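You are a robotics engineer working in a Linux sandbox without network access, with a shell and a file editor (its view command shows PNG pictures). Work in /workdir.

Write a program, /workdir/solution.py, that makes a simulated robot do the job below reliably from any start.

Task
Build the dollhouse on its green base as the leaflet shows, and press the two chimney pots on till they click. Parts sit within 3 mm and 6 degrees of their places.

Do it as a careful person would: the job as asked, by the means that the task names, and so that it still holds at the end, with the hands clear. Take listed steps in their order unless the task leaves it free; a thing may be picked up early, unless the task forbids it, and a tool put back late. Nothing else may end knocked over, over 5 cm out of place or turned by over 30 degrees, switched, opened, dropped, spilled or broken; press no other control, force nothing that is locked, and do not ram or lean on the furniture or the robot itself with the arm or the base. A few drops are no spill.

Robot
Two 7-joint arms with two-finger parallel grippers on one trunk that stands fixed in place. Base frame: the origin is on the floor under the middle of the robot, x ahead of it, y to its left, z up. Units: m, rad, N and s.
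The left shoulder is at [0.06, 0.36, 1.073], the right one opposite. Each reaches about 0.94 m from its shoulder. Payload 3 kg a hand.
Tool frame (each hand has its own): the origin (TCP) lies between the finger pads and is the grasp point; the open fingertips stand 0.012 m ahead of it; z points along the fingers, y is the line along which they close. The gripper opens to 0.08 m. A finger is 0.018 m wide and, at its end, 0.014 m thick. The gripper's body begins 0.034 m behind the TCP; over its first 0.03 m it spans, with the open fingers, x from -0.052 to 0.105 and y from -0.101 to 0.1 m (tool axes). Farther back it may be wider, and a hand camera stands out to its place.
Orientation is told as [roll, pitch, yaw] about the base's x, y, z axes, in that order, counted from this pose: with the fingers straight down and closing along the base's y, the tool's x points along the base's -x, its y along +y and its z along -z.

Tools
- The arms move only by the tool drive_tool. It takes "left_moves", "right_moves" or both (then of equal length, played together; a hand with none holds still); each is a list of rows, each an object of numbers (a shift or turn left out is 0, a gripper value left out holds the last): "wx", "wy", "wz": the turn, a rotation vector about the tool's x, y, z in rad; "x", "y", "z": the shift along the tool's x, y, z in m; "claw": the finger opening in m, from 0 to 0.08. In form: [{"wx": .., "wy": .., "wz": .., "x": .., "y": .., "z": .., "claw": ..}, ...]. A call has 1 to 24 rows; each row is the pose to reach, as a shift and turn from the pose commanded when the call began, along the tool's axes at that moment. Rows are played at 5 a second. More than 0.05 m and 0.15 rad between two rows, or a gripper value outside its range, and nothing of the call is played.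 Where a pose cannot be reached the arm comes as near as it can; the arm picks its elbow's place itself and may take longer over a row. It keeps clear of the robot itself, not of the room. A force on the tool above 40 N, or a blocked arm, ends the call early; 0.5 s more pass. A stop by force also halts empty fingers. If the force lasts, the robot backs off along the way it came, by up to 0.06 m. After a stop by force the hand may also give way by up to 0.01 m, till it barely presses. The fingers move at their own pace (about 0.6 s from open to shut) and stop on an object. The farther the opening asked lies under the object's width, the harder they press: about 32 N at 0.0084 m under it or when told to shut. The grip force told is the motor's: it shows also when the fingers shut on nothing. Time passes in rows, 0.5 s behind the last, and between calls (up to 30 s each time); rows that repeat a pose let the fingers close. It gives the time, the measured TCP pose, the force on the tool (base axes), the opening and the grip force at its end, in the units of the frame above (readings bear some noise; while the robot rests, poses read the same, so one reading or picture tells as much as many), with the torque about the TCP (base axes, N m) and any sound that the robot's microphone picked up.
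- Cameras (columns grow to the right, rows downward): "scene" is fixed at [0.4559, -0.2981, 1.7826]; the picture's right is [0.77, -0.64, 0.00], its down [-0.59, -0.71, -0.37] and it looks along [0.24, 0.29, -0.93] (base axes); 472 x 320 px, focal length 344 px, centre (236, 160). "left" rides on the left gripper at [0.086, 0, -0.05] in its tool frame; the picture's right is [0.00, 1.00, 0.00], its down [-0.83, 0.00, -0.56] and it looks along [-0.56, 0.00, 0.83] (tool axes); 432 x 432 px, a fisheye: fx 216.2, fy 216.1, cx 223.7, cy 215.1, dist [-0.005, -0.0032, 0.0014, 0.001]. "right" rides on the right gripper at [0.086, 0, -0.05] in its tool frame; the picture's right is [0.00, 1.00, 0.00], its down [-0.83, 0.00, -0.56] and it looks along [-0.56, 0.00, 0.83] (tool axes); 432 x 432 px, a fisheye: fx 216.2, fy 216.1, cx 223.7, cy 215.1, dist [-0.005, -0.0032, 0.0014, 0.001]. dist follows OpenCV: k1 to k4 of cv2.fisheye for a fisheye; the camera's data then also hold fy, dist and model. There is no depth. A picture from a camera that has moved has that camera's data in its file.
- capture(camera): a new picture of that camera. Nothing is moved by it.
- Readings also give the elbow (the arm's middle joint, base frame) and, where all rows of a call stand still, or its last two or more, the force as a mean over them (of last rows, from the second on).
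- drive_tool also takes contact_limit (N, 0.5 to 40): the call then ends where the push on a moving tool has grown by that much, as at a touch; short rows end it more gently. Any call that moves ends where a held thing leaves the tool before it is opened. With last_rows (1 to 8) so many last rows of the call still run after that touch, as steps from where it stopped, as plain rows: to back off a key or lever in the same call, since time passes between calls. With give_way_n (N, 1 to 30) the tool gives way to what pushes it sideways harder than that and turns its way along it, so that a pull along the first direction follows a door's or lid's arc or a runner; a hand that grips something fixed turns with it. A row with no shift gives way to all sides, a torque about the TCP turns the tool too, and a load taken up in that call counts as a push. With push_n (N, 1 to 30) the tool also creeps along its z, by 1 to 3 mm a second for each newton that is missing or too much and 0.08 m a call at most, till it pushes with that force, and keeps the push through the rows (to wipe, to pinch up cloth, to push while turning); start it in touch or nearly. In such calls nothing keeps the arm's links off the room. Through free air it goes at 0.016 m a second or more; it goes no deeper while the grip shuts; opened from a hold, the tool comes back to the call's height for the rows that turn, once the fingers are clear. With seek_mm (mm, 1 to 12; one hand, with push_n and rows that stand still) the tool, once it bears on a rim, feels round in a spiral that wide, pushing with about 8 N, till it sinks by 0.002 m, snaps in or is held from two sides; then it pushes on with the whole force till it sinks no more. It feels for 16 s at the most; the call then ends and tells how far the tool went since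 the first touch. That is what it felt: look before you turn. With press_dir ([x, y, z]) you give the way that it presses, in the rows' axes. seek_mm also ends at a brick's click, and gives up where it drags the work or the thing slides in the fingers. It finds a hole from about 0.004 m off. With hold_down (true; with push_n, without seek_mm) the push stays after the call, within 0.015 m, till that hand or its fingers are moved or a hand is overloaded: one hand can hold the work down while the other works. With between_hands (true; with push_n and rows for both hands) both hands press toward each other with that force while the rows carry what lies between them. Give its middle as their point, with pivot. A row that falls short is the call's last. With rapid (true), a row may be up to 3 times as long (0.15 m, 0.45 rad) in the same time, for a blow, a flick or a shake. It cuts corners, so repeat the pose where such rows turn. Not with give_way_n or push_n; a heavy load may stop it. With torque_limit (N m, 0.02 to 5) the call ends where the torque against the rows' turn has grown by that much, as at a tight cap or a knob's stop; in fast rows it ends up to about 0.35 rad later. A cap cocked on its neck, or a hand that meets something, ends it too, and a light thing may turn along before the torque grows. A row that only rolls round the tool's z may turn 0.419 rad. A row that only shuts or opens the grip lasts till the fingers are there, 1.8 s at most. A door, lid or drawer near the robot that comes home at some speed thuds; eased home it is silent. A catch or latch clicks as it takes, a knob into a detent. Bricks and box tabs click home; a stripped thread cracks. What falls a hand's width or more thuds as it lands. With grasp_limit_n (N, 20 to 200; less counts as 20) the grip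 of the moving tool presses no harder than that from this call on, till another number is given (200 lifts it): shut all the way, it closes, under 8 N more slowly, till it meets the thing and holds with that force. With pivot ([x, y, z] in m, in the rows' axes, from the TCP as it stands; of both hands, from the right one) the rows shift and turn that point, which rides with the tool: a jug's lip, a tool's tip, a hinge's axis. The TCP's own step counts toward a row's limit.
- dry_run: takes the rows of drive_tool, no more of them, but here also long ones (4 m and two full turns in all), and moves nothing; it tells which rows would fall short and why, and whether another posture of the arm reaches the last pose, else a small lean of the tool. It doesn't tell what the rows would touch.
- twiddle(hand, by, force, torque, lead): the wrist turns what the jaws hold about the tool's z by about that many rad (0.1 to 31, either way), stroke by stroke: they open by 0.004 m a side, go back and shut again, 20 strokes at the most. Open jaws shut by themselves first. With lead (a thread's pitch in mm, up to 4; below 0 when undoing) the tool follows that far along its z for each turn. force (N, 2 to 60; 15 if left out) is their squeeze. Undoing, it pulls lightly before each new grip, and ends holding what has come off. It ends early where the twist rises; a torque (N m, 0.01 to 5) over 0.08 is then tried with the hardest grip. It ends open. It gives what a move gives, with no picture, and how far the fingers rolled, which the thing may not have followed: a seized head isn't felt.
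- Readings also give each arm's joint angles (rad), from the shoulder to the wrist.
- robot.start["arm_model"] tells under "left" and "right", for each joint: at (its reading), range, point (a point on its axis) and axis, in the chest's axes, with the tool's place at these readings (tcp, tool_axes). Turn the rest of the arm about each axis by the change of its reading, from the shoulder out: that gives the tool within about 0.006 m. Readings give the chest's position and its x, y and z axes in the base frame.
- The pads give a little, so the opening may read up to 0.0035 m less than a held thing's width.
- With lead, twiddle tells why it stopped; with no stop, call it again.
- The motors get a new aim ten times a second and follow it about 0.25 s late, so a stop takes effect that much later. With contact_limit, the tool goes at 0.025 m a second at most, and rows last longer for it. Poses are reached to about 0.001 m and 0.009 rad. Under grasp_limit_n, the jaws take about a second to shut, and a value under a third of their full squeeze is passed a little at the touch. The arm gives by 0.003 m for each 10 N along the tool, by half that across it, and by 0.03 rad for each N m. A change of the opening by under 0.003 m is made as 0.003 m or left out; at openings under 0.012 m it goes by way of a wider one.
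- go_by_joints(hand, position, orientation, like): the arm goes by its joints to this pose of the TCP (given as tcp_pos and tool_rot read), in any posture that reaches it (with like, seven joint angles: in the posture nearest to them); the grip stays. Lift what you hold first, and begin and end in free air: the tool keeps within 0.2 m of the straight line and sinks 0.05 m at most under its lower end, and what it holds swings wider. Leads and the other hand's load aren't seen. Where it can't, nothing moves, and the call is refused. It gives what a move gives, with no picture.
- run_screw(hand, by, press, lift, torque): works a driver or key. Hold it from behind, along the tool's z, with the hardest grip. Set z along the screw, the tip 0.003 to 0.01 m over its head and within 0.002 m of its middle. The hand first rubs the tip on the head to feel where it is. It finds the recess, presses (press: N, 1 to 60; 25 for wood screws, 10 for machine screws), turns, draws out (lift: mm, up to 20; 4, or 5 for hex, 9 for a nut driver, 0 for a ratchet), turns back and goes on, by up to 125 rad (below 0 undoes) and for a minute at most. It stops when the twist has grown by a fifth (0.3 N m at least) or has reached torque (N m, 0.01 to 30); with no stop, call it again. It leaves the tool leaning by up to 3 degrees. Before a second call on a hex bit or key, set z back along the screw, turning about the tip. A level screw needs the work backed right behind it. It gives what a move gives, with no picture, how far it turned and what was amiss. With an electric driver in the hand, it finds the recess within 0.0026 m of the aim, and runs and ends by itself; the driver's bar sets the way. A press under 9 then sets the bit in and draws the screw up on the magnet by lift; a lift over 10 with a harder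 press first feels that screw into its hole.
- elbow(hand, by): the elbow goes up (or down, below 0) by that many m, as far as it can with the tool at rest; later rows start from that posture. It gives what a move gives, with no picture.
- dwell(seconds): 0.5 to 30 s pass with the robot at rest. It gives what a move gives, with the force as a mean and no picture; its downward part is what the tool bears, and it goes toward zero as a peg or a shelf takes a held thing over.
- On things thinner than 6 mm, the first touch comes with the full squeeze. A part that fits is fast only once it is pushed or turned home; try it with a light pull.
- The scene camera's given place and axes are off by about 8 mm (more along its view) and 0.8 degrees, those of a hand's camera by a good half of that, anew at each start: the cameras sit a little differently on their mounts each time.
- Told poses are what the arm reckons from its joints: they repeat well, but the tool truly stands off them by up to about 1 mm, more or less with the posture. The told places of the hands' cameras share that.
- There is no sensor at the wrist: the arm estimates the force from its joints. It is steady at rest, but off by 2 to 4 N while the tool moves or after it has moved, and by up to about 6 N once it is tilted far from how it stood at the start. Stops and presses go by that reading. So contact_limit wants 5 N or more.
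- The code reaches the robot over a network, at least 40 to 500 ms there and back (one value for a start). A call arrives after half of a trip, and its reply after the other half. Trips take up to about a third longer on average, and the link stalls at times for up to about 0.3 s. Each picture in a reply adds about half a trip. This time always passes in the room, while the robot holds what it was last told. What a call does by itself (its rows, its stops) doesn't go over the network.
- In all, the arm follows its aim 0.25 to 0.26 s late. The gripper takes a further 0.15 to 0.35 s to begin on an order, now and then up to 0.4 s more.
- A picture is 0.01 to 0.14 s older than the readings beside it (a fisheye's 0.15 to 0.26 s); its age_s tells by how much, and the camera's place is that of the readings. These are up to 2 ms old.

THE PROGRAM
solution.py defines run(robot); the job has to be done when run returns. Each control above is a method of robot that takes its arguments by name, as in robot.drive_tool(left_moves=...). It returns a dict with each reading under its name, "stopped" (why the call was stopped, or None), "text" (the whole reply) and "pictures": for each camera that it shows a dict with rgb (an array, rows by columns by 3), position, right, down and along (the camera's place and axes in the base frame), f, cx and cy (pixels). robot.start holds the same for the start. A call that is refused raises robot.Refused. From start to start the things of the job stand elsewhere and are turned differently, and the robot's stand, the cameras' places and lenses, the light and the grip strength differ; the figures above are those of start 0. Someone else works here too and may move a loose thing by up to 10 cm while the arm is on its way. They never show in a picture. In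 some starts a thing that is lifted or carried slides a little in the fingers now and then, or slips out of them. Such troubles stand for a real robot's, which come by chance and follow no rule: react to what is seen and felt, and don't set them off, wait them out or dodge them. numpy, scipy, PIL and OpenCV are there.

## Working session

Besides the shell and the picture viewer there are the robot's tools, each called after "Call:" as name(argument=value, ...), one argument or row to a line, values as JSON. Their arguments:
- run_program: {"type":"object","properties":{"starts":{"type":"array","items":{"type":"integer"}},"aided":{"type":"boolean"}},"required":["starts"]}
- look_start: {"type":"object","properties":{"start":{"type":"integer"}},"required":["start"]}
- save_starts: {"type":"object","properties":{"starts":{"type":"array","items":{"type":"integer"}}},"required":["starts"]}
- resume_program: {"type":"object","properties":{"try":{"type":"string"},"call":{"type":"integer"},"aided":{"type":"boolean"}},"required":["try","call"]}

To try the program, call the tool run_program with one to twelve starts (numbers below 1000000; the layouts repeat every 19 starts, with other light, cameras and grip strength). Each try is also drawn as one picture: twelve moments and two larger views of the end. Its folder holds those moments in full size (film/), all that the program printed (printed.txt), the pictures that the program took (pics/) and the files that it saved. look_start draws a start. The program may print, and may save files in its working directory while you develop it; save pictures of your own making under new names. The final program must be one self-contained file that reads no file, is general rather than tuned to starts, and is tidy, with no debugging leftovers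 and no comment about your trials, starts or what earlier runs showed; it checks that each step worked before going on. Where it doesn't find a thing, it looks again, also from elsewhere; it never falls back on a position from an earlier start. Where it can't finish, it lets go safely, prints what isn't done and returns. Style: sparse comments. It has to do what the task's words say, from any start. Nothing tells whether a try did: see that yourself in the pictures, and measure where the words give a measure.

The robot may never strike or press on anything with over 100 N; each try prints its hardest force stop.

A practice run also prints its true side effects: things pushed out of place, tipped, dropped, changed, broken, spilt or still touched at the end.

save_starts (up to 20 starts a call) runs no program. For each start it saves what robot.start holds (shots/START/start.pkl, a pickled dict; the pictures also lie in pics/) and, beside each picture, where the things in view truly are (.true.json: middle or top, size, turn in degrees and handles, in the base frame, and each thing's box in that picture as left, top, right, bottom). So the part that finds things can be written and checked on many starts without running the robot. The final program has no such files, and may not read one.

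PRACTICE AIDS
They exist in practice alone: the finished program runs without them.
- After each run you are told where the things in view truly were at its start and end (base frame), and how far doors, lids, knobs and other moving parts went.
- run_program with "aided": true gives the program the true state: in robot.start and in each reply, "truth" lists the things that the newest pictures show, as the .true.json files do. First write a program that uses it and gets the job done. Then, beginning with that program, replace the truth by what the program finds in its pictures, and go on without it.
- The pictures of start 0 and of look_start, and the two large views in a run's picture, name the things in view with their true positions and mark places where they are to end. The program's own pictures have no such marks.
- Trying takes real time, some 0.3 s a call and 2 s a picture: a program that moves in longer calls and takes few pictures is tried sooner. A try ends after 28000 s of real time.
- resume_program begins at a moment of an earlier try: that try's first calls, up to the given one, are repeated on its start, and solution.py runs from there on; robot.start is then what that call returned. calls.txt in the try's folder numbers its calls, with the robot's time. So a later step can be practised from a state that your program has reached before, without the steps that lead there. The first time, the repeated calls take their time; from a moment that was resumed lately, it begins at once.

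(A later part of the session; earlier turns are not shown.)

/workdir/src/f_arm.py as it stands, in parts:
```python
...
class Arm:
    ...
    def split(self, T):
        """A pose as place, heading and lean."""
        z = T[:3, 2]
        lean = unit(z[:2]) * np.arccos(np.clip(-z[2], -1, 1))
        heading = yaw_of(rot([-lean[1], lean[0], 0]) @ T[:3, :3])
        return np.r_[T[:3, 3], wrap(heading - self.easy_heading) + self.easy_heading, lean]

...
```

```bash
cd /workdir; tail -8 runs/025_start608/printed.txt | cut -c1-200; cat > dev/story.sh <<'EOF'
#!/bin/bash
# one line per drop: what happened till the next step
for d in /workdir/runs/$1*; do echo -n "== ${d##*start}"; awk '
/DROP/{ on=1; s=$0; sub(/.*DROP [0-9]+ /,"",s); sub(/ rest.*/,"",s); gsub(/ +/," ",s); printf "\n %s %s DROP %s", $2,$3,s; next}
/####/{ if(on) printf " OK"; on=0; next}
/END/{ s=$0; sub(/.*END /,"",s); printf " END %s",substr(s,10,28); on=0; next}
!on{next}
/track/{ s=$0; sub(/.*track [a-z ]+/,"",s); gsub(/ +/," ",s); if($3!=lv) printf " | %s T%s",$3,s; next}
/==/{ s=$0; sub(/.*== /,"",s); n=split(s,a," "); sub(/.*lean /,"L",s); sub(/ cost /,"c",s); gsub(/ +/," ",s); sub(/skew \[ ?-?0\. +-?0\. +-?[03]\.1? ?\]/,"",s); printf " P%s",s; next}
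/HANDOVER/{printf " H"; next} /MISS/{printf " MISS"; next} /TURNED/{printf " TURN"; next} /LAY/{printf " LAY"; next} /RECHECK/{printf " RECHECK"; next} /UNWIND/{printf " UNW"; next} /STOP/{printf " s"; next} /SLID/{printf " SLID"}
' $d/log.txt; echo; done
EOF
chmod +x dev/story.sh; dev/story.sh 025_start6 | cut -c1-420
```

```text
== 600
 c41 v15 DROP staircase hand [ 0.839 -0.45 0.857] | v19 T0.72 [ 0.934 -0.507 0.733] up [-1. -0.01 0. ] PL45c19.4 w63  s s MISS | v25 T0.76 [ 0.934 -0.507 0.732] up [-1. 0.01 -0. ] PL33c51.7 w63 skew [-0.4 0. -0.4] s s MISS | v31 T0.77 [ 0.934 -0.507 0.733] up [-1. 0.01 -0. ] PL45c67.1 w63 skew [-0.2 0. 0.2] s s MISS | v37 T0.77 [ 0.934 -0.506 0.733] up [-1. 0.01 -0. ] PL30c88.2 w63 skew [-0. 0. -0.6] s MISS | v43 T0.
== 601
 c41 v15 DROP staircase hand [ 0.856 -0.434 0.857] | v19 T0.81 [ 0.86 -0.433 0.764] up [-0. 0. 1.] PL30c1.5 w26  OK
 c80 v26 DROP door wall hand [0.821 0.284 0.874] | v30 T0.77 [0.819 0.284 0.768] up [-0. -0. 1.] PL25c2.9 w59  OK
 c118 v38 DROP door hand [0.841 0.069 0.907] | v42 T0.48 [ 0.93 -0.086 0.743] up [ 0.97 -0.24 -0.09] | v46 T0.48 [ 0.939 -0.103 0.72 ] up [-0.89 0.31 -0.34] END the door is not to be found'
== 602
 c41 v15 DROP staircase hand [ 0.86 -0.43 0.875] | v19 T0.79 [ 0.879 -0.403 0.746] up [-0.95 -0.28 -0.12] PL22c20.6 w63 skew [-0.3 0. 0. ] MISS | v25 T0.79 [ 0.88 -0.372 0.74 ] up [-0.97 -0.22 -0.01] PL17c37.9 w39 skew [0.3 0. 0. ] H H UNW OK
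 c131 v39 DROP window hand [0.805 0.184 0.868] | v43 T0.69 [0.738 0.205 0.741] up [ 0.01 0. -1. ] PL15c0.4 w44 skew [ 0.8 -0. -3. ] TURN PL15c3.2 w15  H TURN H TURN H PL20c1.0
 c197 v59 DROP door wall hand [0.863 0.29 0.818] s | v63 T0.77 [0.861 0.29 0.767] up [-0. -0. 1.] PL20c1.0 w59  s
 c217 v65 DROP door wall hand [0.85 0.19 0.906] | v69 T0.77 [0.868 0.204 0.739] up [ 0.02 -1. -0.02] PL29c33.1 w59  H H OK
 c376 v112 DROP floor hand [0.734 0.068 0.889] | v116 T0.77 [0.616 0.085 0.742] up [0.04 0.01 1. ] PL2c0.0 w36  OK
 c418 v124 DROP window wall hand [0.914 0.293 0.894] | v128 T0.84 [0.864 0.301 0.737] up [-0. 1. -0.02] PL1c38.6 w59  H H OK
 c505 v148 DROP window hand [0.802 0.238 0.921] | v152 T0.78 [0.969 0.318 0.726] up [0.02 1. 0.03] END no grasp on the window is in
== 603
 c41 v15 DROP staircase hand [ 0.855 -0.437 0.858] | v19 T0.78 [ 0.859 -0.441 0.765] up [-0. 0. 1.] PL25c1.6 w26  OK
 c80 v26 DROP window hand [0.813 0.168 0.854] | v30 T0.79 [0.762 0.193 0.736] up [-0.3 -0.95 -0.08] PL5c11.6 w44  H SLID TURN H H UNW PL25c1.6 s
 c156 v45 DROP door wall hand [ 0.822 -0. 0.9 ] | v49 T0.72 [0.804 0.028 0.743] up [ 0. 1. -0.] END no grasp on the door wall is
== 604
 c41 v15 DROP staircase hand [ 0.883 -0.42 0.884] | v19 T0.76 [ 0.863 -0.421 0.764] up [0. 0.01 1. ] PL20c0.5 w26  OK
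 c87 v29 DROP window hand [0.795 0.202 0.854] | v33 T0.77 [0.796 0.215 0.753] up [-0.89 0.01 0.46] PL31c0.4 w44  TURN PL31c4.3 w44  s MISS | v40 T0.79 [0.797 0.229 0.746] up [-0.01 -0.02 1. ] PL31c7.7 w15  TURN PL30c32.1 w15  H s
 c126 v43 DROP window hand [0.795 0.21 0.892] | v47 T0.81 [0.834 0.215 0.741] up [0.03 1. 0.04] PL28c16.7 w44  H TURN H H UNW TURN H H PL15c0.4 PL15c0.6 s
 c237 v72 DROP door wall hand [0.806 0.044 0.906] | v76 T0.71 [0.796 0.034 0.78 ] up [0. 0.1 0.99] PL21c0.4 w59  OK
 c348 v106 DROP inner wall hand [0.69 0.225 0.911] | v110 T0.77 [0.632 0.269 0.736] up [-0.97 -0.23 0.07] PL44c34.8 w70  H H UNW OK
 c417 v123 DROP floor hand [0.702 0.062 0.869] | v127 T0.82 [0.7 0.069 0.78 ] up [0.12 0.85 0.51] PL32c16.1 w9  H OK
 c473 v140 DROP window wall hand [0.92 0.318 0.894] | v144 T0.79 [0.919 0.319 0.768] up [-0. -0. 1.] PL35c2.5 w59  OK
 c529 v157 DROP window hand [0.803 0.279 0.906] | v161 T0.80 [0.803 0.296 0.746] up [0.01 0.01 1. ] PL17c5.0 w44  OK
 c660 v198 DROP side wall hand [0.68 0.363 0.82 ] | v202 T0.61 [0.64 0.363 0.769] up [0.33 0. 0.95] PL2c35.7 w8 skew [ 0.3 -0. 0. ] MISS | v208 T0.58 [0.64 0.362 0.77 ] up [-0.33 0.01 0.94] PL2c36.8 w8 skew [ 0.3 -0. 0. ] MISS | v214 T0.58 [0.64 0.362 0.769] up [-0.32 0. 0.95] | v218 T0.55 [0.64 0.361 0.77 ] up [-0.32 0. 0.95] END the side wall is not to be f
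== 605
 c41 v15 DROP staircase hand [ 0.899 -0.462 0.884] | v19 T0.73 [ 0.88 -0.464 0.763] up [0.01 0.01 1. ] PL35c1.7 w26  OK
 c80 v26 DROP door wall hand [0.838 0.29 0.88 ] | v30 T0.80 [0.833 0.325 0.738] up [-0. -1. -0.03] PL29c35.1 w59  H H OK
 c145 v45 DROP door hand [0.863 0.076 0.911] | v49 T0.53 [ 0.932 -0.005 0.729] up [-0.92 -0.15 -0.35] | v53 T0.41 [0.955 0.012 0.755] up [-0.37 0.28 -0.89] END the door is not to be found'
== 606
 c41 v15 DROP staircase hand [ 0.86 -0.43 0.883] | v19 T0.71 [ 0.885 -0.436 0.775] up [-0. -0.91 0.42] PL10c26.2 w26  H H UNW OK
 c116 v34 DROP door wall hand [0.843 0.301 0.892] | v38 T0.78 [0.841 0.3 0.768] up [-0. 0. 1.] PL25c1.8 w59  OK
 c155 v46 DROP door hand [0.839 0.089 0.909] | v50 T0.53 [ 0.916 -0.047 0.727] up [-0.92 -0.17 -0.34] | v54 T0.49 [ 0.916 -0.046 0.728] up [ 0.93 0.17 -0.33] END the door is not to be found'
== 607
 c41 v15 DROP staircase hand [ 0.854 -0.457 0.882] | v19 T0.76 [ 0.836 -0.46 0.764] up [-0. 0.01 1. ] PL30c1.1 w26  OK
 c79 v26 DROP window hand [0.823 0.171 0.854] | v30 T0.76 [0.789 0.165 0.736] up [ 0.48 -0.88 0.01] PL14c28.5 w44  s TURN PL39c12.5 w44  s s MISS | v38 T0.81 [0.784 0.163 0.734] up [-0.39 0.92 0.01] PL6c39.1 w44 skew [ 0.3 -0. -0. ] H H PL25c3.4 s
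 c164 v51 DROP door wall hand [0.837 0.012 0.907] | v55 T0.74 [0.827 0.015 0.779] up [-0. 0.18 0.98] PL18c27.4 w8  H H OK
 c319 v96 DROP floor hand [0.729 0.037 0.87 ] | v100 T0.81 [0.673 0.038 0.742] up [-0. 0.01 1. ] PL10c2.1 w58  OK
 c365 v110 DROP window wall hand [0.906 0.301 0.893] | v114 T0.82 [0.859 0.283 0.737] up [ 0. -1. -0.03] PL2c34.9 w59  H H OK
 c448 v132 DROP window hand [0.806 0.221 0.923] | v136 T0.65 [0.681 0.174 0.742] up [-0. 0.01 -1. ] PL42c9.0 w44  TURN PL15c7.2 w15  H OK
 c503 v148 DROP side wall hand [0.707 0.06 0.961] | v152 T0.83 [0.663 0.133 0.724] up [-1. 0.02 -0.06] END no grasp on the side wall is
== 608
 c41 v15 DROP staircase hand [ 0.889 -0.456 0.858]
== 609
 c41 v15 DROP staircase hand [ 0.906 -0.463 0.883] | v19 T0.77 [ 0.889 -0.451 0.763] up [-0. 0.01 1. ] PL35c1.7 w26  s
 c61 v22 DROP staircase hand [ 0.834 -0.038 0.875] | v26 T0.67 [ 0.876 -0.036 0.768] up [-0. -1. -0.01] PL45c8.7 w26  H RECHECK OK
 c125 v42 DROP door wall hand [0.828 0.273 0.878] | v46 T0.76 [0.826 0.273 0.768] up [-0. 0. 1.] PL20c0.5 w59  OK
 c163 v54 DROP door hand [0.81 0.051 0.908] | v58 T0.45 [ 0.923 -0.109 0.732] up [ 0.95 -0.32 -0.02] | v62 T0.40 [ 0.919 -0.026 0.739] up [-0.99 -0.1 -0.03] END the door is not to be found'
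== 610
 c41 v15 DROP staircase hand [ 0.868 -0.451 0.884] | v19 T0.76 [ 0.89 -0.464 0.765] up [-0. -1. -0.01] PL30c5.4 w26  H OK
 c92 v30 DROP door wall hand [0.836 0.302 0.875] | v34 T0.79 [0.834 0.302 0.768] up [ 0. -0. 1.] PL15c0.4 w59  OK
 c133 v43 DROP door hand [0.806 0.061 0.908] | v47 T0.54 [ 0.929 -0.068 0.724] up [ 0.91 -0.28 0.3 ] | v51 T0.52 [ 0.932 -0.072 0.723] up [ 0.89 0.4 -0.21] END the door is not to be found'
== 611
 c41 v15 DROP staircase hand [ 0.856 -0.438 0.883] | v19 T0.77 [ 0.836 -0.437 0.764] up [-0. 0. 1.] PL15c0.4 w26  OK
 c82 v27 DROP window hand [0.781 0.187 0.868] | v31 T0.81 [0.792 0.187 0.743] up [ 0.36 -0.93 0.01] PL21c30.6 w44  H UNW H PL15c0.5 s
 c148 v44 DROP door wall hand [0.798 0.009 0.906] | v48 T0.75 [ 0.83 -0.005 0.737] up [ 0.02 -0.95 -0.31] PL27c45.9 w30 skew [ 0.3 0. -0. ] H H s OK
 c314 v91 DROP floor hand [0.697 0.047 0.87 ] | v95 T0.82 [0.696 0.079 0.787] up [0.02 0.92 0.39] PL28c6.4 w9  H SLID OK
 c365 v105 DROP window wall hand [0.897 0.289 0.893] | v109 T0.80 [0.931 0.3 0.734] up [-0. -0.97 -0.26] END no grasp on the window wall 
```

```bash
cd /workdir && wc -l src/*.py && ls dev runs | head -100
```

```text
  180 src/a_geometry.py
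   82 src/b_parts.py
  278 src/c_vision.py
  109 src/d_scene.py
  116 src/d_stray.py
  354 src/e_plan.py
  121 src/f_arm.py
  548 src/g_task.py
   51 src/z_dev.py
 1839 total
dev:
ba.py
bak1
bak2
brief.sh
col.py
col2.py
core0.py
drops.py
ed.py
f1.txt
f2.txt
feas.py
feas2.py
inject.py
kin.py
lab.pk
lab.py
lab2.py
lay.py
lib.py
m1.py
m2.py
m3.py
m4.py
m5.py
m6.py
m7.py
meas.py
ms.py
o1.txt
o2.txt
odd.sh
plan_t.py
rec.py
roofs.pk
story.sh
stray.py
sv.py
t1.py
t2.py
t_arm.py
test_drops.py
test_stuck.py
vis.py
why.py

runs:
002_start6
003_start0
004_start0
005_start0
006_start0
007_start0
008_start0
009_start0
010_start0
011_start0
011_start27
011_start4
012_start21
012_start41
012_start62
012_start83
013_start0
013_start21
014_start0
014_start21
015_start0
015_start21
016_start0
017_start111
017_start95
017_start97
017_start99
018_start99
019_start200
019_start201
019_start202
019_start203
019_start204
019_start205
019_start206
019_start207
019_start208
019_start209
019_start210
019_start211
020_start300
020_start301
020_start302
020_start303
020_start304
020_start305
021_start300
022_start400
022_start401
022_start402
022_start403
022_start404
```

```bash
cd /workdir && cat src/a_geometry.py src/b_parts.py
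```

```text
"""Builds the dollhouse from the leaflet with two arms and their hand cameras."""
import collections
import contextlib
import functools
import itertools

import cv2
import numpy as np
from scipy.spatial import ConvexHull, cKDTree
from scipy.spatial.transform import Rotation

MM = 0.001
UP = np.array([0.0, 0.0, 1.0])
TABLE = 0.72
FAINT_GROOVE = 0.12
inv = np.linalg.inv
norm = np.linalg.norm


# ---------------------------------------------------------------- geometry

def rot(vector):
    return cv2.Rodrigues(np.array(vector, float))[0]


def rotvec(R):
    return Rotation.from_matrix(R).as_rotvec()


def frame(p=(0, 0, 0), R=np.eye(3)):
    T = np.eye(4)
    T[:3, :3], T[:3, 3] = R, p
    return T


def flat(x, y, z, yaw=0.0):
    return frame((x, y, z), rot(yaw * UP))


def twisted(T, twist):
    return T @ frame(twist[:3], rot(twist[3:]))


def twist_between(A, B):
    D = inv(A) @ B
    return np.r_[D[:3, 3], rotvec(D[:3, :3])]


def shifted(T, by):
    return frame(by) @ T


def near_pose(A, B, shift, turn):
    twist = twist_between(A, B)
    return norm(twist[:3]) < shift and norm(twist[3:]) < turn


def apply(T, points):
    return np.asarray(points) @ T[:3, :3].T + T[:3, 3]


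def yaw_of(T):
    return np.arctan2(T[1, 0], T[0, 0])


def wrap(angle):
    return (angle + np.pi) % (2 * np.pi) - np.pi


def unit(v):
    return v / np.maximum(norm(v, axis=-1, keepdims=True), 1e-12)


def filled(profile):
    """A profile with its valleys filled up."""
    return np.minimum(np.maximum.accumulate(profile), np.maximum.accumulate(profile[::-1])[::-1])


def lattice(*spans, step=6):
    """Points that fill a box given in mm."""
    axes = [np.linspace(low, high, int(np.ceil(abs(high - low) / step)) + 1) for low, high in spans]
    return np.array(list(itertools.product(*axes))) * MM


class Solid:
    """A convex piece of one colour, from corners in mm."""

    def __init__(self, colour, corners):
        self.colour, self.corners = colour, np.array(corners, float) * MM
        faces = ConvexHull(self.corners).equations
        self.planes = faces[np.unique(faces.round(6) + 0.0, axis=0, return_index=True)[1]]

    def edges(self, spacing=2.5 * MM):
        on = abs(self.corners @ self.planes[:, :3].T + self.planes[:, 3]) < 1e-7
        for i, j in itertools.combinations(range(len(self.planes)), 2):
            ends = self.corners[on[:, i] & on[:, j]]
            if len(ends) == 2:
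                n = max(1, int(norm(ends[1] - ends[0]) / spacing))
                for k in (np.arange(n) + 0.5) / n:
                    yield np.r_[ends[0] + k * (ends[1] - ends[0]), unit(ends[1] - ends[0]),
                                self.planes[i, :3], self.planes[j, :3]]


def box(colour, xs, ys, zs):
    return Solid(colour, list(itertools.product(xs, ys, zs)))


def lathe(colour, x, y, profile, sides=12):
    turns = 2 * np.pi * np.arange(sides) / sides
    return Solid(colour, [(x + r * np.cos(t), y + r * np.sin(t), z) for r, z in profile for t in turns])


class Shape:
    """Solids and round holes (x, y, z of the rim, radius; mm), with points along their edges."""

    def __init__(self, solids, holes=()):
        self.solids = solids
        self.colours = np.array([COLOUR[s.colour] for s in solids])
        self.planes = np.vstack([s.planes for s in solids])
        self.first = np.cumsum([0] + [len(s.planes) for s in solids[:-1]])
        self.corners = np.vstack([s.corners for s in solids])
        self.low, self.high = self.corners.min(0), self.corners.max(0)
        self.middle = (self.low + self.high) / 2
        self.radius = norm(self.corners - self.middle, axis=1).max()
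        rows = [np.r_[e, k, 0] for k, s in enumerate(solids) for e in s.edges()]
        for (x, y, z, r), t in itertools.product(np.array(holes) * MM, np.arange(8) * np.pi / 4):
            out = np.array([np.cos(t), np.sin(t), 0])
            point = np.array([x, y, z]) + r * out
            owner = self.depths(point[None] - 1e-4 * UP)[0].argmin()
            rows.append(np.r_[point, np.cross(UP, out), UP, -out, owner, 1])
        rows = np.array(rows)
        self.points, self.tangents, self.face_a, self.face_b = np.split(rows[:, :12], 4, axis=1)
        self.owner, self.is_hole = rows[:, 12].astype(int), rows[:, 13] > 0

    def depths(self, points):
        return np.maximum.reduceat(points @ self.planes[:, :3].T + self.planes[:, 3], self.first, axis=1)

    def distance(self, points):
        return self.depths(points).min(1)

    def cast(self, origin, rays):
        """Range, solid and face normal of the first hit of each ray."""
        slope = rays @ self.planes[:, :3].T
        slope[slope == 0] = 1e-12
        t = -(self.planes[:, :3] @ origin + self.planes[:, 3]) / slope
        entries = np.where(slope < 0, t, -np.inf)
        enter = np.maximum.reduceat(entries, self.first, axis=1)
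        leave = np.minimum.reduceat(np.where(slope > 0, t, np.inf), self.first, axis=1)
        enter = np.where((enter < leave) & (enter > 0), enter, np.inf)
        reach = enter.min(1)
        return reach, enter.argmin(1), self.planes[(entries == reach[:, None]).argmax(1), :3]


class Body:
    """A shape at a pose, which is relative to the carrier if it has one."""

    def __init__(self, name, shape, local=np.eye(4), carrier=None):
        self.name, self.shape, self.local, self.carrier = name, shape, local, carrier
        self.seated, self.stray, self.rest = False, False, None
        self.failed_holds, self.grooves = [], np.full(4, FAINT_GROOVE)

    @property
    def T(self):
        return self.carrier.T @ self.local if self.carrier else self.local

    @T.setter
    def T(self, T):
        self.local = inv(self.carrier.T) @ T if self.carrier else T

    def hand_to(self, carrier):
        T, self.carrier = self.T, carrier
        self.T = T

    def rides_on(self, other):
        return self is other or (isinstance(self.carrier, Body) and self.carrier.rides_on(other))

    def distance(self, points):
        return self.shape.distance(apply(inv(self.T), points))


# ---------------------------------------------------------------- the parts, in mm
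# x runs along the house's width, y toward its back; z = 0 is the face that a part rests on.

# log(R/G), log(B/G) and log(G) in shade and in light, and the spread of the two ratios
PALETTE = {
    'other': ((0.25, -0.31, 3.7), (0.22, -0.23, 4.7), (0.04, 0.045)),
    'brown': ((0.41, -0.44, 3.0), (0.32, -0.36, 4.25), (0.05, 0.06)),
    'green': ((-0.15, -0.52, 3.8), (-0.19, -0.51, 4.95), (0.06, 0.08)),
    'wood': ((0.27, -0.52, 4.35), (0.19, -0.37, 5.2), (0.04, 0.06)),
    'yellow': ((0.15, -0.48, 3.9), (0.12, -0.43, 5.2), (0.04, 0.09)),
    'blue': ((-0.06, -0.06, 3.7), (-0.21, 0.13, 5.0), (0.07, 0.09)),
    'pink': ((0.49, -0.08, 3.5), (0.41, -0.02, 4.8), (0.05, 0.06)),
    'white': ((0.10, -0.16, 4.55), (0.07, -0.11, 5.35), (0.04, 0.055)),
    'glass': ((-0.06, -0.09, 4.2), (-0.15, -0.03, 5.0), (0.05, 0.05)),
    'red': ((0.94, -0.39, 3.1), (0.85, -0.20, 4.2), (0.10, 0.10)),
    'slate': ((-0.03, -0.01, 3.4), (-0.08, 0.12, 4.8), (0.05, 0.07)),
    'brick': ((0.54, -0.36, 3.7), (0.50, -0.34, 4.6), (0.06, 0.08)),
    'clay': ((0.60, -0.66, 3.7), (0.47, -0.45, 4.7), (0.06, 0.11)),
}
NAMES = list(PALETTE)
COLOUR = {name: k for k, name in enumerate(NAMES)}
BASE_GREEN = np.array([-0.18, -0.51, 4.75])
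SIDES = (-1, 1)


def peg(x, y, z, length):
    return lathe('wood', x, y, [(2.7, z), (2.7, z + length - np.sign(length) * 2.5), (1.4, z + length)], 10)


def prism(colour, half_length, outline):
    return Solid(colour, [(s * half_length, y, z) for s in SIDES for y, z in outline])


def long_wall(left_sill, right_sill):
    spans = [(-95, -66.5, 70), (-66.5, -29.5, left_sill), (-29.5, 29.5, 70), (29.5, 66.5, right_sill), (66.5, 95, 70)]
    return Shape([box('pink', (a, b), (-4, 4), (0, top)) for a, b, top in spans]
                 + [peg(-75, 0, 0, -8), peg(75, 0, 0, -8), peg(0, 0, 70, 7)])


def short_wall(colour, spans):
    return Shape([box(colour, (-4, 4), (a, b), (low, 70)) for a, b, low in spans]
                 + [peg(0, -30, 0, -8), peg(0, 30, 0, -8), peg(0, 0, 70, 7)])


def insert(height, panes, panel=()):
    """A door or window: two flanges on a core, with the panes and panel painted on them."""
    paint = [('glass', (a * s, b * s), zs, 7.6) for a, b, zs in panes for s in SIDES] + list(panel)
    return Shape([box('white', (-22, 22), (5 * s, 7.5 * s), (-4, height)) for s in SIDES]
                 + [box('white', (-17.6, 17.6), (-5, 5), (0, height))]
                 + [box(colour, xs, (7 * s, y * s), zs) for colour, xs, zs, y in paint for s in SIDES])


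WALL_HOLES = [(x, y) for x in (-91, 0, 91) for y in (-34, 26)] + [(-75, 46), (75, 46)]
TOP_HOLES = [(-91, -4), (0, -4), (91, -4), (0, 46)]
BASE = Shape([box('green', (-110, 110), (-65, 65), (0, 18))],
             [(x, y, 18, 3.1) for x, y in WALL_HOLES + [(27, -22), (27, 14)]])
FLOOR = Shape([box('wood', (-100, 12.3), (-54, 54), (0, 9)), box('wood', (42, 100), (-54, 54), (0, 9)),
               box('wood', (12.3, 42), (-54, -17.7), (0, 9)), box('wood', (12.3, 42), (31.8, 54), (0, 9))],
              [(x, y, 9, 3.1) for x, y in WALL_HOLES + TOP_HOLES])
DOOR_WALL, WINDOW_WALL = long_wall(10, 30), long_wall(30, 30)
SIDE_WALL = short_wall('yellow', [(-45, 45, 0)])
INNER_WALL = short_wall('blue', [(-45, -13, 0), (-13, 13, 50), (13, 45, 0)])
WINDOW = insert(40, [(1.5, 18, (0, 16.5)), (1.5, 18, (19.5, 36))])
DOOR = insert(60, [(2, 14, (30.5, 52))], [('red', (-18, 18), (0, 56), 7.55)])
STAIRS = Shape([box('red', (-13, 13), (9 * k - 31.5, 9 * k - 22.5), (0, 9.86 * (k + 1))) for k in range(7)]
               + [peg(0, -20, 0, -8), peg(0, 16, 0, -8)])
ROOF = Shape([prism('slate', 106, [(0, 47.5), (58.5 * s, 3.3), (56.5 * s, 0.7), (0, 43.4)]) for s in SIDES]
             + [prism('pink', 100, [(-54, 0), (54, 0), (0, 41)]), box('slate', (-30, 30), (-4, 4), (40, 62))]
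             + [box('brick', (57 * s, 79 * s), (-11, 11), (35, 57.3)) for s in SIDES]
             + [peg(68 * s, 0, 57.3, 10) for s in SIDES])
POT = Shape([lathe('clay', 0, 0, profile, 20) for profile in
             ([(8.2, 0), (8.2, 8)], [(7.5, 8), (6.5, 21)], [(8.2, 21), (8.2, 24.5)])], [(0, 0, 24.5, 5.1)])
LONG_RACK = Shape([box('brown', (-140, 140), (-85, 69), (-14, 0))])
SHORT_RACK = Shape([box('brown', (-109, 109), (-52, 52), (-14, 0))])
STAIR_HOLDER = Shape([box('brown', (-23, 23), (-43, 43), (-14, 0))])


def symmetries(shape):
    count = 24 if shape is POT else 1 if shape in (STAIRS, DOOR_WALL, FLOOR) else 2
    return [flat(0, 0, 0, 2 * np.pi * k / count) for k in range(count)]
```

```bash
cd /workdir && cat src/c_vision.py
```

```text
# ---------------------------------------------------------------- seeing

MOUNT = frame((0.086, 0, -0.05), np.array([[0, -0.8274, -0.5617], [1, 0, 0], [0, -0.5617, 0.8274]]))


class View:
    """A hand camera's picture. The arm holds the camera's calibration."""

    def __init__(self, picture, arm, hand=None):
        axes = np.column_stack([picture['right'], picture['down'], picture['along']])
        self.told = frame(picture['position'], Rotation.from_matrix(axes).as_matrix())
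        self.arm, self.hand, self.error = arm, hand, np.zeros(6)
        self.focal = np.array([picture['f'], picture['fy']])
        self.centre = np.array([picture['cx'], picture['cy']])
        self.lens = np.r_[np.array(picture['dist'])[::-1], 1]
        self.rgb, self.maps = picture['rgb'][:, :, :3].astype(np.float32), {}
        red, green, blue = np.moveaxis(np.log(cv2.GaussianBlur(self.rgb, (0, 0), 0.7) + 5), 2, 0)
        self.tones = np.dstack([red - green, blue - green, green])
        self.palm_row = self.project(apply(self.told @ inv(MOUNT), (0.022, 0, -0.034)))[1] - self.centre[1]

    @property
    def T(self):
        return twisted(self.told, self.arm.mount_error + self.error)

    def project(self, points):
        p = apply(inv(self.T), points)
        r = np.hypot(p[..., 0], p[..., 1]) + 1e-12
        angle = np.arctan2(r, p[..., 2])
        bent = angle * np.polyval(self.lens, np.minimum(angle, 1.3) ** 2)
        return self.centre + self.focal * p[..., :2] * (bent / r)[..., None]

    def rays(self, pixels):
        q = (pixels - self.centre) / self.focal
        angle = bent = norm(q, axis=-1) + 1e-12
        for _ in range(3):
            angle = bent / np.polyval(self.lens, angle ** 2)
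        return np.concatenate([q * (np.sin(angle) / bent)[..., None], np.cos(angle)[..., None]], -1) @ self.T[:3, :3].T

    def shows(self, pixels, margin=0):
        """Inside the lens circle and above the gripper's body."""
        u, v = np.moveaxis(pixels - self.centre, -1, 0)
        height, width = self.rgb.shape[:2]
        return ((np.hypot(u, v) < 218 - margin) & (v < self.palm_row - u * u / 750 - margin / 2) & (pixels[..., 1] > margin)
                & (pixels[..., 0] > margin) & (pixels[..., 0] < width - 1 - margin))

    def behind_fingers(self, pixels):
        u, v = np.moveaxis(pixels - self.centre, -1, 0)
        return (v > 45) & (abs(u) > 60)

    def likeness(self, colour):
        shade, light, spread = (np.float32(v) for v in PALETTE[colour])
        tones = self.tones - np.float32(self.arm.tint)
        lit = np.clip((tones[..., 2:] - shade[2]) / (light[2] - shade[2]), 0, 1)
        off = (((tones - shade - lit * (light - shade)) / np.float32([*spread, 0.15])) ** 2).sum(2)
        return 1 / (1 + off / 8) ** 4

    def map(self, colour):
        """How surely each pixel has this colour rather than that of the table or a rack."""
        if 'ground' not in self.maps:
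            self.maps['ground'] = np.maximum(self.likeness('other'), self.likeness('brown'))
        if colour not in self.maps:
            like = self.likeness(colour)
            self.maps[colour] = like / (like + 0.05 + self.maps['ground'] * (COLOUR[colour] > 1))
        return self.maps[colour]

    def has(self, colours, at):
        values = np.zeros(at.shape[:-1], np.float32)
        for k in set(colours):
            values[colours == k] = sample(self.map(NAMES[k]), at[colours == k])
        return values

    def cast(self, rays, bodies):
        """Range, body, solid, colour and normal of what each ray meets first."""
        n, eye = len(rays), self.T[:3, 3]
        reach, which, solid = np.full(n, np.inf), np.full(n, -1), np.full(n, -1)
        colour, normal = np.zeros(n, int), np.zeros((n, 3))
        for k, body in enumerate(list(bodies) + [self.hand] * bool(self.hand)):
            T, shape = body.T, body.shape
            to = apply(T, shape.middle) - eye
            near = np.flatnonzero(norm(to - np.maximum(rays @ to, 0)[:, None] * rays, axis=1) < shape.radius)
            t, s, face = shape.cast(apply(inv(T), eye), rays[near] @ T[:3, :3])
            first = t < reach[near]
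            hit = near[first]
            reach[hit], which[hit], solid[hit] = t[first], k, s[first]
            colour[hit], normal[hit] = shape.colours[s[first]], face[first] @ T[:3, :3].T
        return reach, which, solid, colour, normal


def sample(image, at):
    grid = at.reshape(-1, 2).astype(np.float32)
    count = len(grid)
    grid = np.resize(grid, (count // 1000 + 1, 1000, 2))
    values = cv2.remap(image, grid, None, cv2.INTER_LINEAR, borderMode=cv2.BORDER_REPLICATE)
    return values.reshape(-1, *image.shape[2:])[:count].reshape(at.shape[:-1] + image.shape[2:])


class Edges:
    """The edge points of one body that a view should show, and the colours on both sides."""

    def __init__(self, view, body, world):
        self.view, self.body = view, body
        T, shape, eye = body.T, body.shape, view.T[:3, 3]
        points = apply(T, shape.points)
        tangents, face_a, face_b = (v @ T[:3, :3].T for v in (shape.tangents, shape.face_a, shape.face_b))
        sight = unit(points - eye)
        front_a, front_b = (face_a * sight).sum(1) < 0, (face_b * sight).sum(1) < 0
        crease = front_a & front_b & ((face_a * face_b).sum(1) < 0.6)
        pixels = view.project(points)
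        along = (view.project(points + 1e-4 * tangents) - pixels) / 1e-4
        across = unit(along[:, ::-1] * [1, -1])
        outward = view.project(points + 1e-4 * np.where(shape.is_hole[:, None], face_b, face_a + face_b)) - pixels
        across *= np.sign((across * outward).sum(1) + 1e-12)[:, None]
        usable = np.where(shape.is_hole, (face_a * sight).sum(1) < -0.3, crease | (front_a != front_b))
        k = np.flatnonzero(usable & view.shows(pixels, 5) & (norm(along, axis=1) > 250))
        probes = np.vstack([pixels[k] - 2 * across[k], pixels[k] + 2 * across[k], pixels[k]])
        (_, _, reach), *sides = (np.split(v, 3) for v in view.cast(view.rays(probes), world))
        which, solid, colour, normal = sides
        own = [(which[i] == world.index(body)) & (solid[i] == shape.owner[k]) for i in (0, 1)]
        seam = (colour[0] == colour[1]) & ((normal[0] * normal[1]).sum(1) > 0.8)
        clear = reach > norm(points[k] - eye, axis=1) - 0.7 * MM
        by_hand = (which[0] == len(world)) | (which[1] == len(world))
        good = np.where(shape.is_hole[k], own[0], own[0] & ~seam & (own[1] == crease[k])) & clear & ~by_hand
        k = k[good]
        self.index, self.local, self.across = k, shape.points[k], across[k]
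        self.inside, self.outside, self.is_hole = colour[0][good], colour[1][good], shape.is_hole[k]
        self.weight = np.minimum(norm(along[k], axis=1) * 2.5 * MM / 4, 1.5)

    def scan(self, reach):
        """Finds the likeliest places of each edge point across its edge."""
        view, across = self.view, self.across
        self.origin = view.project(apply(self.body.T, self.local))
        steps = np.arange(-reach - 2.5, reach + 2.6, 0.5)
        line = self.origin[:, None] + steps[:, None] * across[:, None]
        side = (across[:, ::-1] * [1, -1])[:, None] * np.where(self.is_hole, 0.4, 1.2)[:, None, None]
        profile = sum(sample(view.rgb, line + k * side) for k in (-1, 0, 1)) / 3
        change = profile[:, 6:-4] + profile[:, 7:-3] - profile[:, 4:-6] - profile[:, 3:-7]
        slope = norm(change, axis=2)
        strength = slope / (norm(profile[:, 5:-5], axis=2) + 40)
        strength = strength ** 2 / (strength ** 2 + 0.12 ** 2)
        darker = profile[:, 9:-1].sum(2) < 0.9 * profile[:, 1:-9].sum(2)
        strength *= np.where(self.is_hole[:, None], darker, self.plausible(line[:, 1:-9], line[:, 9:-1]))
        strength *= view.shows(line[:, 5:-5], 2)
        left, mid, right = slope[:, :-2], slope[:, 1:-1], slope[:, 2:]
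        peaks = np.where((mid > left) & (mid >= right), strength[:, 1:-1], 0)
        places = steps[6:-6] + 0.25 * np.clip((right - left) / np.maximum(2 * mid - left - right, 1e-6), -1, 1)
        best = np.argsort(-peaks, axis=1)[:, :4]
        self.places, self.odds = np.take_along_axis(places, best, 1), np.take_along_axis(peaks, best, 1)

    def plausible(self, inner, outer):
        has = self.view.has
        beyond = np.where(self.outside[:, None] > 1, has(self.outside, outer), 1 - has(self.inside, outer))
        return (0.12 + 0.88 * has(self.inside, inner)) * (0.3 + 0.7 * beyond)

    def match(self, blur):
        """Each point's way to its edge in px, and the belief in it."""
        self.points = apply(self.body.T, self.local)
        pixels = self.view.project(self.points)
        gaps = self.places - ((pixels - self.origin) * self.across).sum(1)[:, None]
        odds = self.odds * np.exp(-0.5 * (gaps / blur) ** 2)
        total = odds.sum(1) + 1e-9
        return pixels, (odds * gaps).sum(1) / total, total / (total + 0.12)


class Free:
    """A pose to be fitted, with the spread (m, rad; its own axes) that it may have about its guess."""

    def __init__(self, body, spread, guess=None):
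        self.body, self.spread = body, np.array(spread, float)
        self.guess = body.T if guess is None else guess


def fit(views, free, world, blurs=(4, 2, 1), seen=None, calibrate=False):
    """Moves the free bodies till their edges lie on those in the views; gives the edges."""
    seen = seen or [b for b in world if any(b.rides_on(f.body) for f in free)]
    arms = list({id(v.arm): v.arm for v in views}.values()) * calibrate
    loose = views * (len(views) > 1)
    spreads = ([f.spread for f in free] + [[0.006] * 3 + [0.02] * 3] * len(arms)
               + [[0.0004] * 3 + [0.0012] * 3] * len(loose))
    stiffness = 1 / np.concatenate(spreads) ** 2
    for blur in blurs:
        edges = [e for e in (Edges(v, b, world) for v in views for b in seen) if len(e.local)]
        for e in edges:
            e.scan(3 * blur)
        for sharp in (1, 0.85, 0.7, 0.6, 0.6):
            H = np.diag(stiffness)
            g = -stiffness * np.concatenate([twist_between(f.guess, f.body.T) for f in free]
                                            + [a.mount_error for a in arms] + [v.error for v in loose])
            for e in edges:
                pixels, gap, belief = e.match(blur * sharp)
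                pull = np.column_stack([((e.view.project(e.points + 1e-5 * axis) - pixels) * e.across).sum(1)
                                        for axis in np.eye(3)]) / 1e-5

                def lever(T):
                    return np.hstack([pull @ T[:3, :3], np.cross(e.points - T[:3, 3], pull) @ T[:3, :3]])

                J = np.zeros((len(gap), len(spreads), 6))
                movers = [k for k, f in enumerate(free) if e.body.rides_on(f.body)]
                for k in movers:
                    J[:, k] = lever(free[k].body.T)
                if arms:
                    J[:, len(free) + arms.index(e.view.arm)] = -lever(e.view.T)
                if loose:
                    J[:, len(free) + len(arms) + loose.index(e.view)] = -lever(e.view.T)
                J = J.reshape(len(gap), -1)
                weight = belief * e.weight / max(blur, 1) ** 2
                H += J.T @ (J * weight[:, None])
                g += J.T @ (weight * gap)
            steps = iter(np.linalg.solve(H, g).reshape(-1, 6))
            for f in free:
                f.body.T = twisted(f.body.T, next(steps))
            for a in arms:
                a.mount_error = a.mount_error + next(steps)
            for v in loose:
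                v.error = v.error + next(steps)
    for f, spread in zip(free, np.sqrt(np.diag(inv(H))).reshape(-1, 6)):
        f.doubt = spread
    return edges


def support(edges, body=None):
    """The share of edge points that lie on a fitting edge in the pictures, and their number."""
    edges = [e for e in edges if body is None or e.body is body]
    count = sum(e.weight.sum() for e in edges)
    return sum(e.match(0.8)[2] @ e.weight for e in edges) / max(count, 1), count


def best_fit(views, free, seeds, world, blurs, seen=None):
    """Fits a pose from several beginnings and keeps the best; gives its share of matched edges."""
    results = []
    for T in seeds:
        free.body.T = free.guess = T
        results.append((*support(fit(views, [free], world, blurs, seen)), free.body.T))
    usual = np.median([count for _, count, _ in results]) + 1
    share, _, free.body.T = max(results, key=lambda r: r[0] * min(r[1] / usual, 1) ** 0.5)
    return share


def top_view(views, colour, z, xs, ys):
    """A colour's mean map on a level plane; what stands at that height is sharp in it."""
    points = np.stack(np.broadcast_arrays(xs[None], ys[:, None], z), -1)
    total, weights = 0, 1e-3
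    for view in views:
        pixels = view.project(points)
        steep = np.maximum(-unit(points - view.T[:3, 3])[..., 2], 0)
        weight = view.shows(pixels) * ~view.behind_fingers(pixels) * steep ** 4
        total, weights = total + weight * sample(view.map(colour), pixels), weights + weight
    return (total / (weights + 0.05)).astype(np.float32)


def candidates(body, layers, views, world, area, count):
    """Poses on the table where the outlines of the body and its riders best match the colours."""
    cell = 2 * MM
    xs, ys = (np.arange(low, high, cell) for low, high in area)
    solids = [(s.colour, apply(inv(body.T) @ b.T, s.corners)) for b in world if b.rides_on(body) for s in b.shape.solids]
    half = int(max(norm(corners[:, :2], axis=1).max() for _, corners in solids) / cell) + 7
    yaws = np.radians(np.arange(0, 360, 4 if body.shape is not POT else 360))
    scores = np.zeros((len(yaws), len(ys), len(xs)), np.float32)
    for colour, z in layers:
        outlines = [corners[corners[:, 2] > z * MM] for c, corners in solids if c == colour]
        outlines = [corners for corners in outlines if len(corners)]
        seen = top_view(views, colour, body.T[2, 3] + z * MM, xs, ys)
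        for score, yaw in zip(scores, yaws if outlines else ()):
            inside = np.zeros((2 * half + 1,) * 2, np.uint8)
            for corners in outlines:
                cells = (corners @ rot(yaw * UP).T)[:, :2] / cell + half
                cv2.fillConvexPoly(inside, cv2.convexHull(np.int32(cells * 16)), 1, shift=4)
            ring = cv2.dilate(inside, cv2.getStructuringElement(cv2.MORPH_ELLIPSE, (11, 11))) - inside
            rim = inside * cv2.dilate(ring, np.ones((9, 9)))
            kernel = (inside / inside.sum() + rim / rim.sum()) / 2 - ring / ring.sum()
            score += cv2.filter2D(seen, -1, kernel, borderType=cv2.BORDER_CONSTANT)
    poses = []
    for _ in range(count):
        k, j, i = np.unravel_index(scores.argmax(), scores.shape)
        poses.append((flat(xs[i], ys[j], body.T[2, 3], yaws[k]), scores[k, j, i] / len(layers)))
        scores[abs(wrap(yaws - yaws[k])) < 1.2, max(j - 9, 0):j + 10, max(i - 9, 0):i + 10] = -1
    return poses
```

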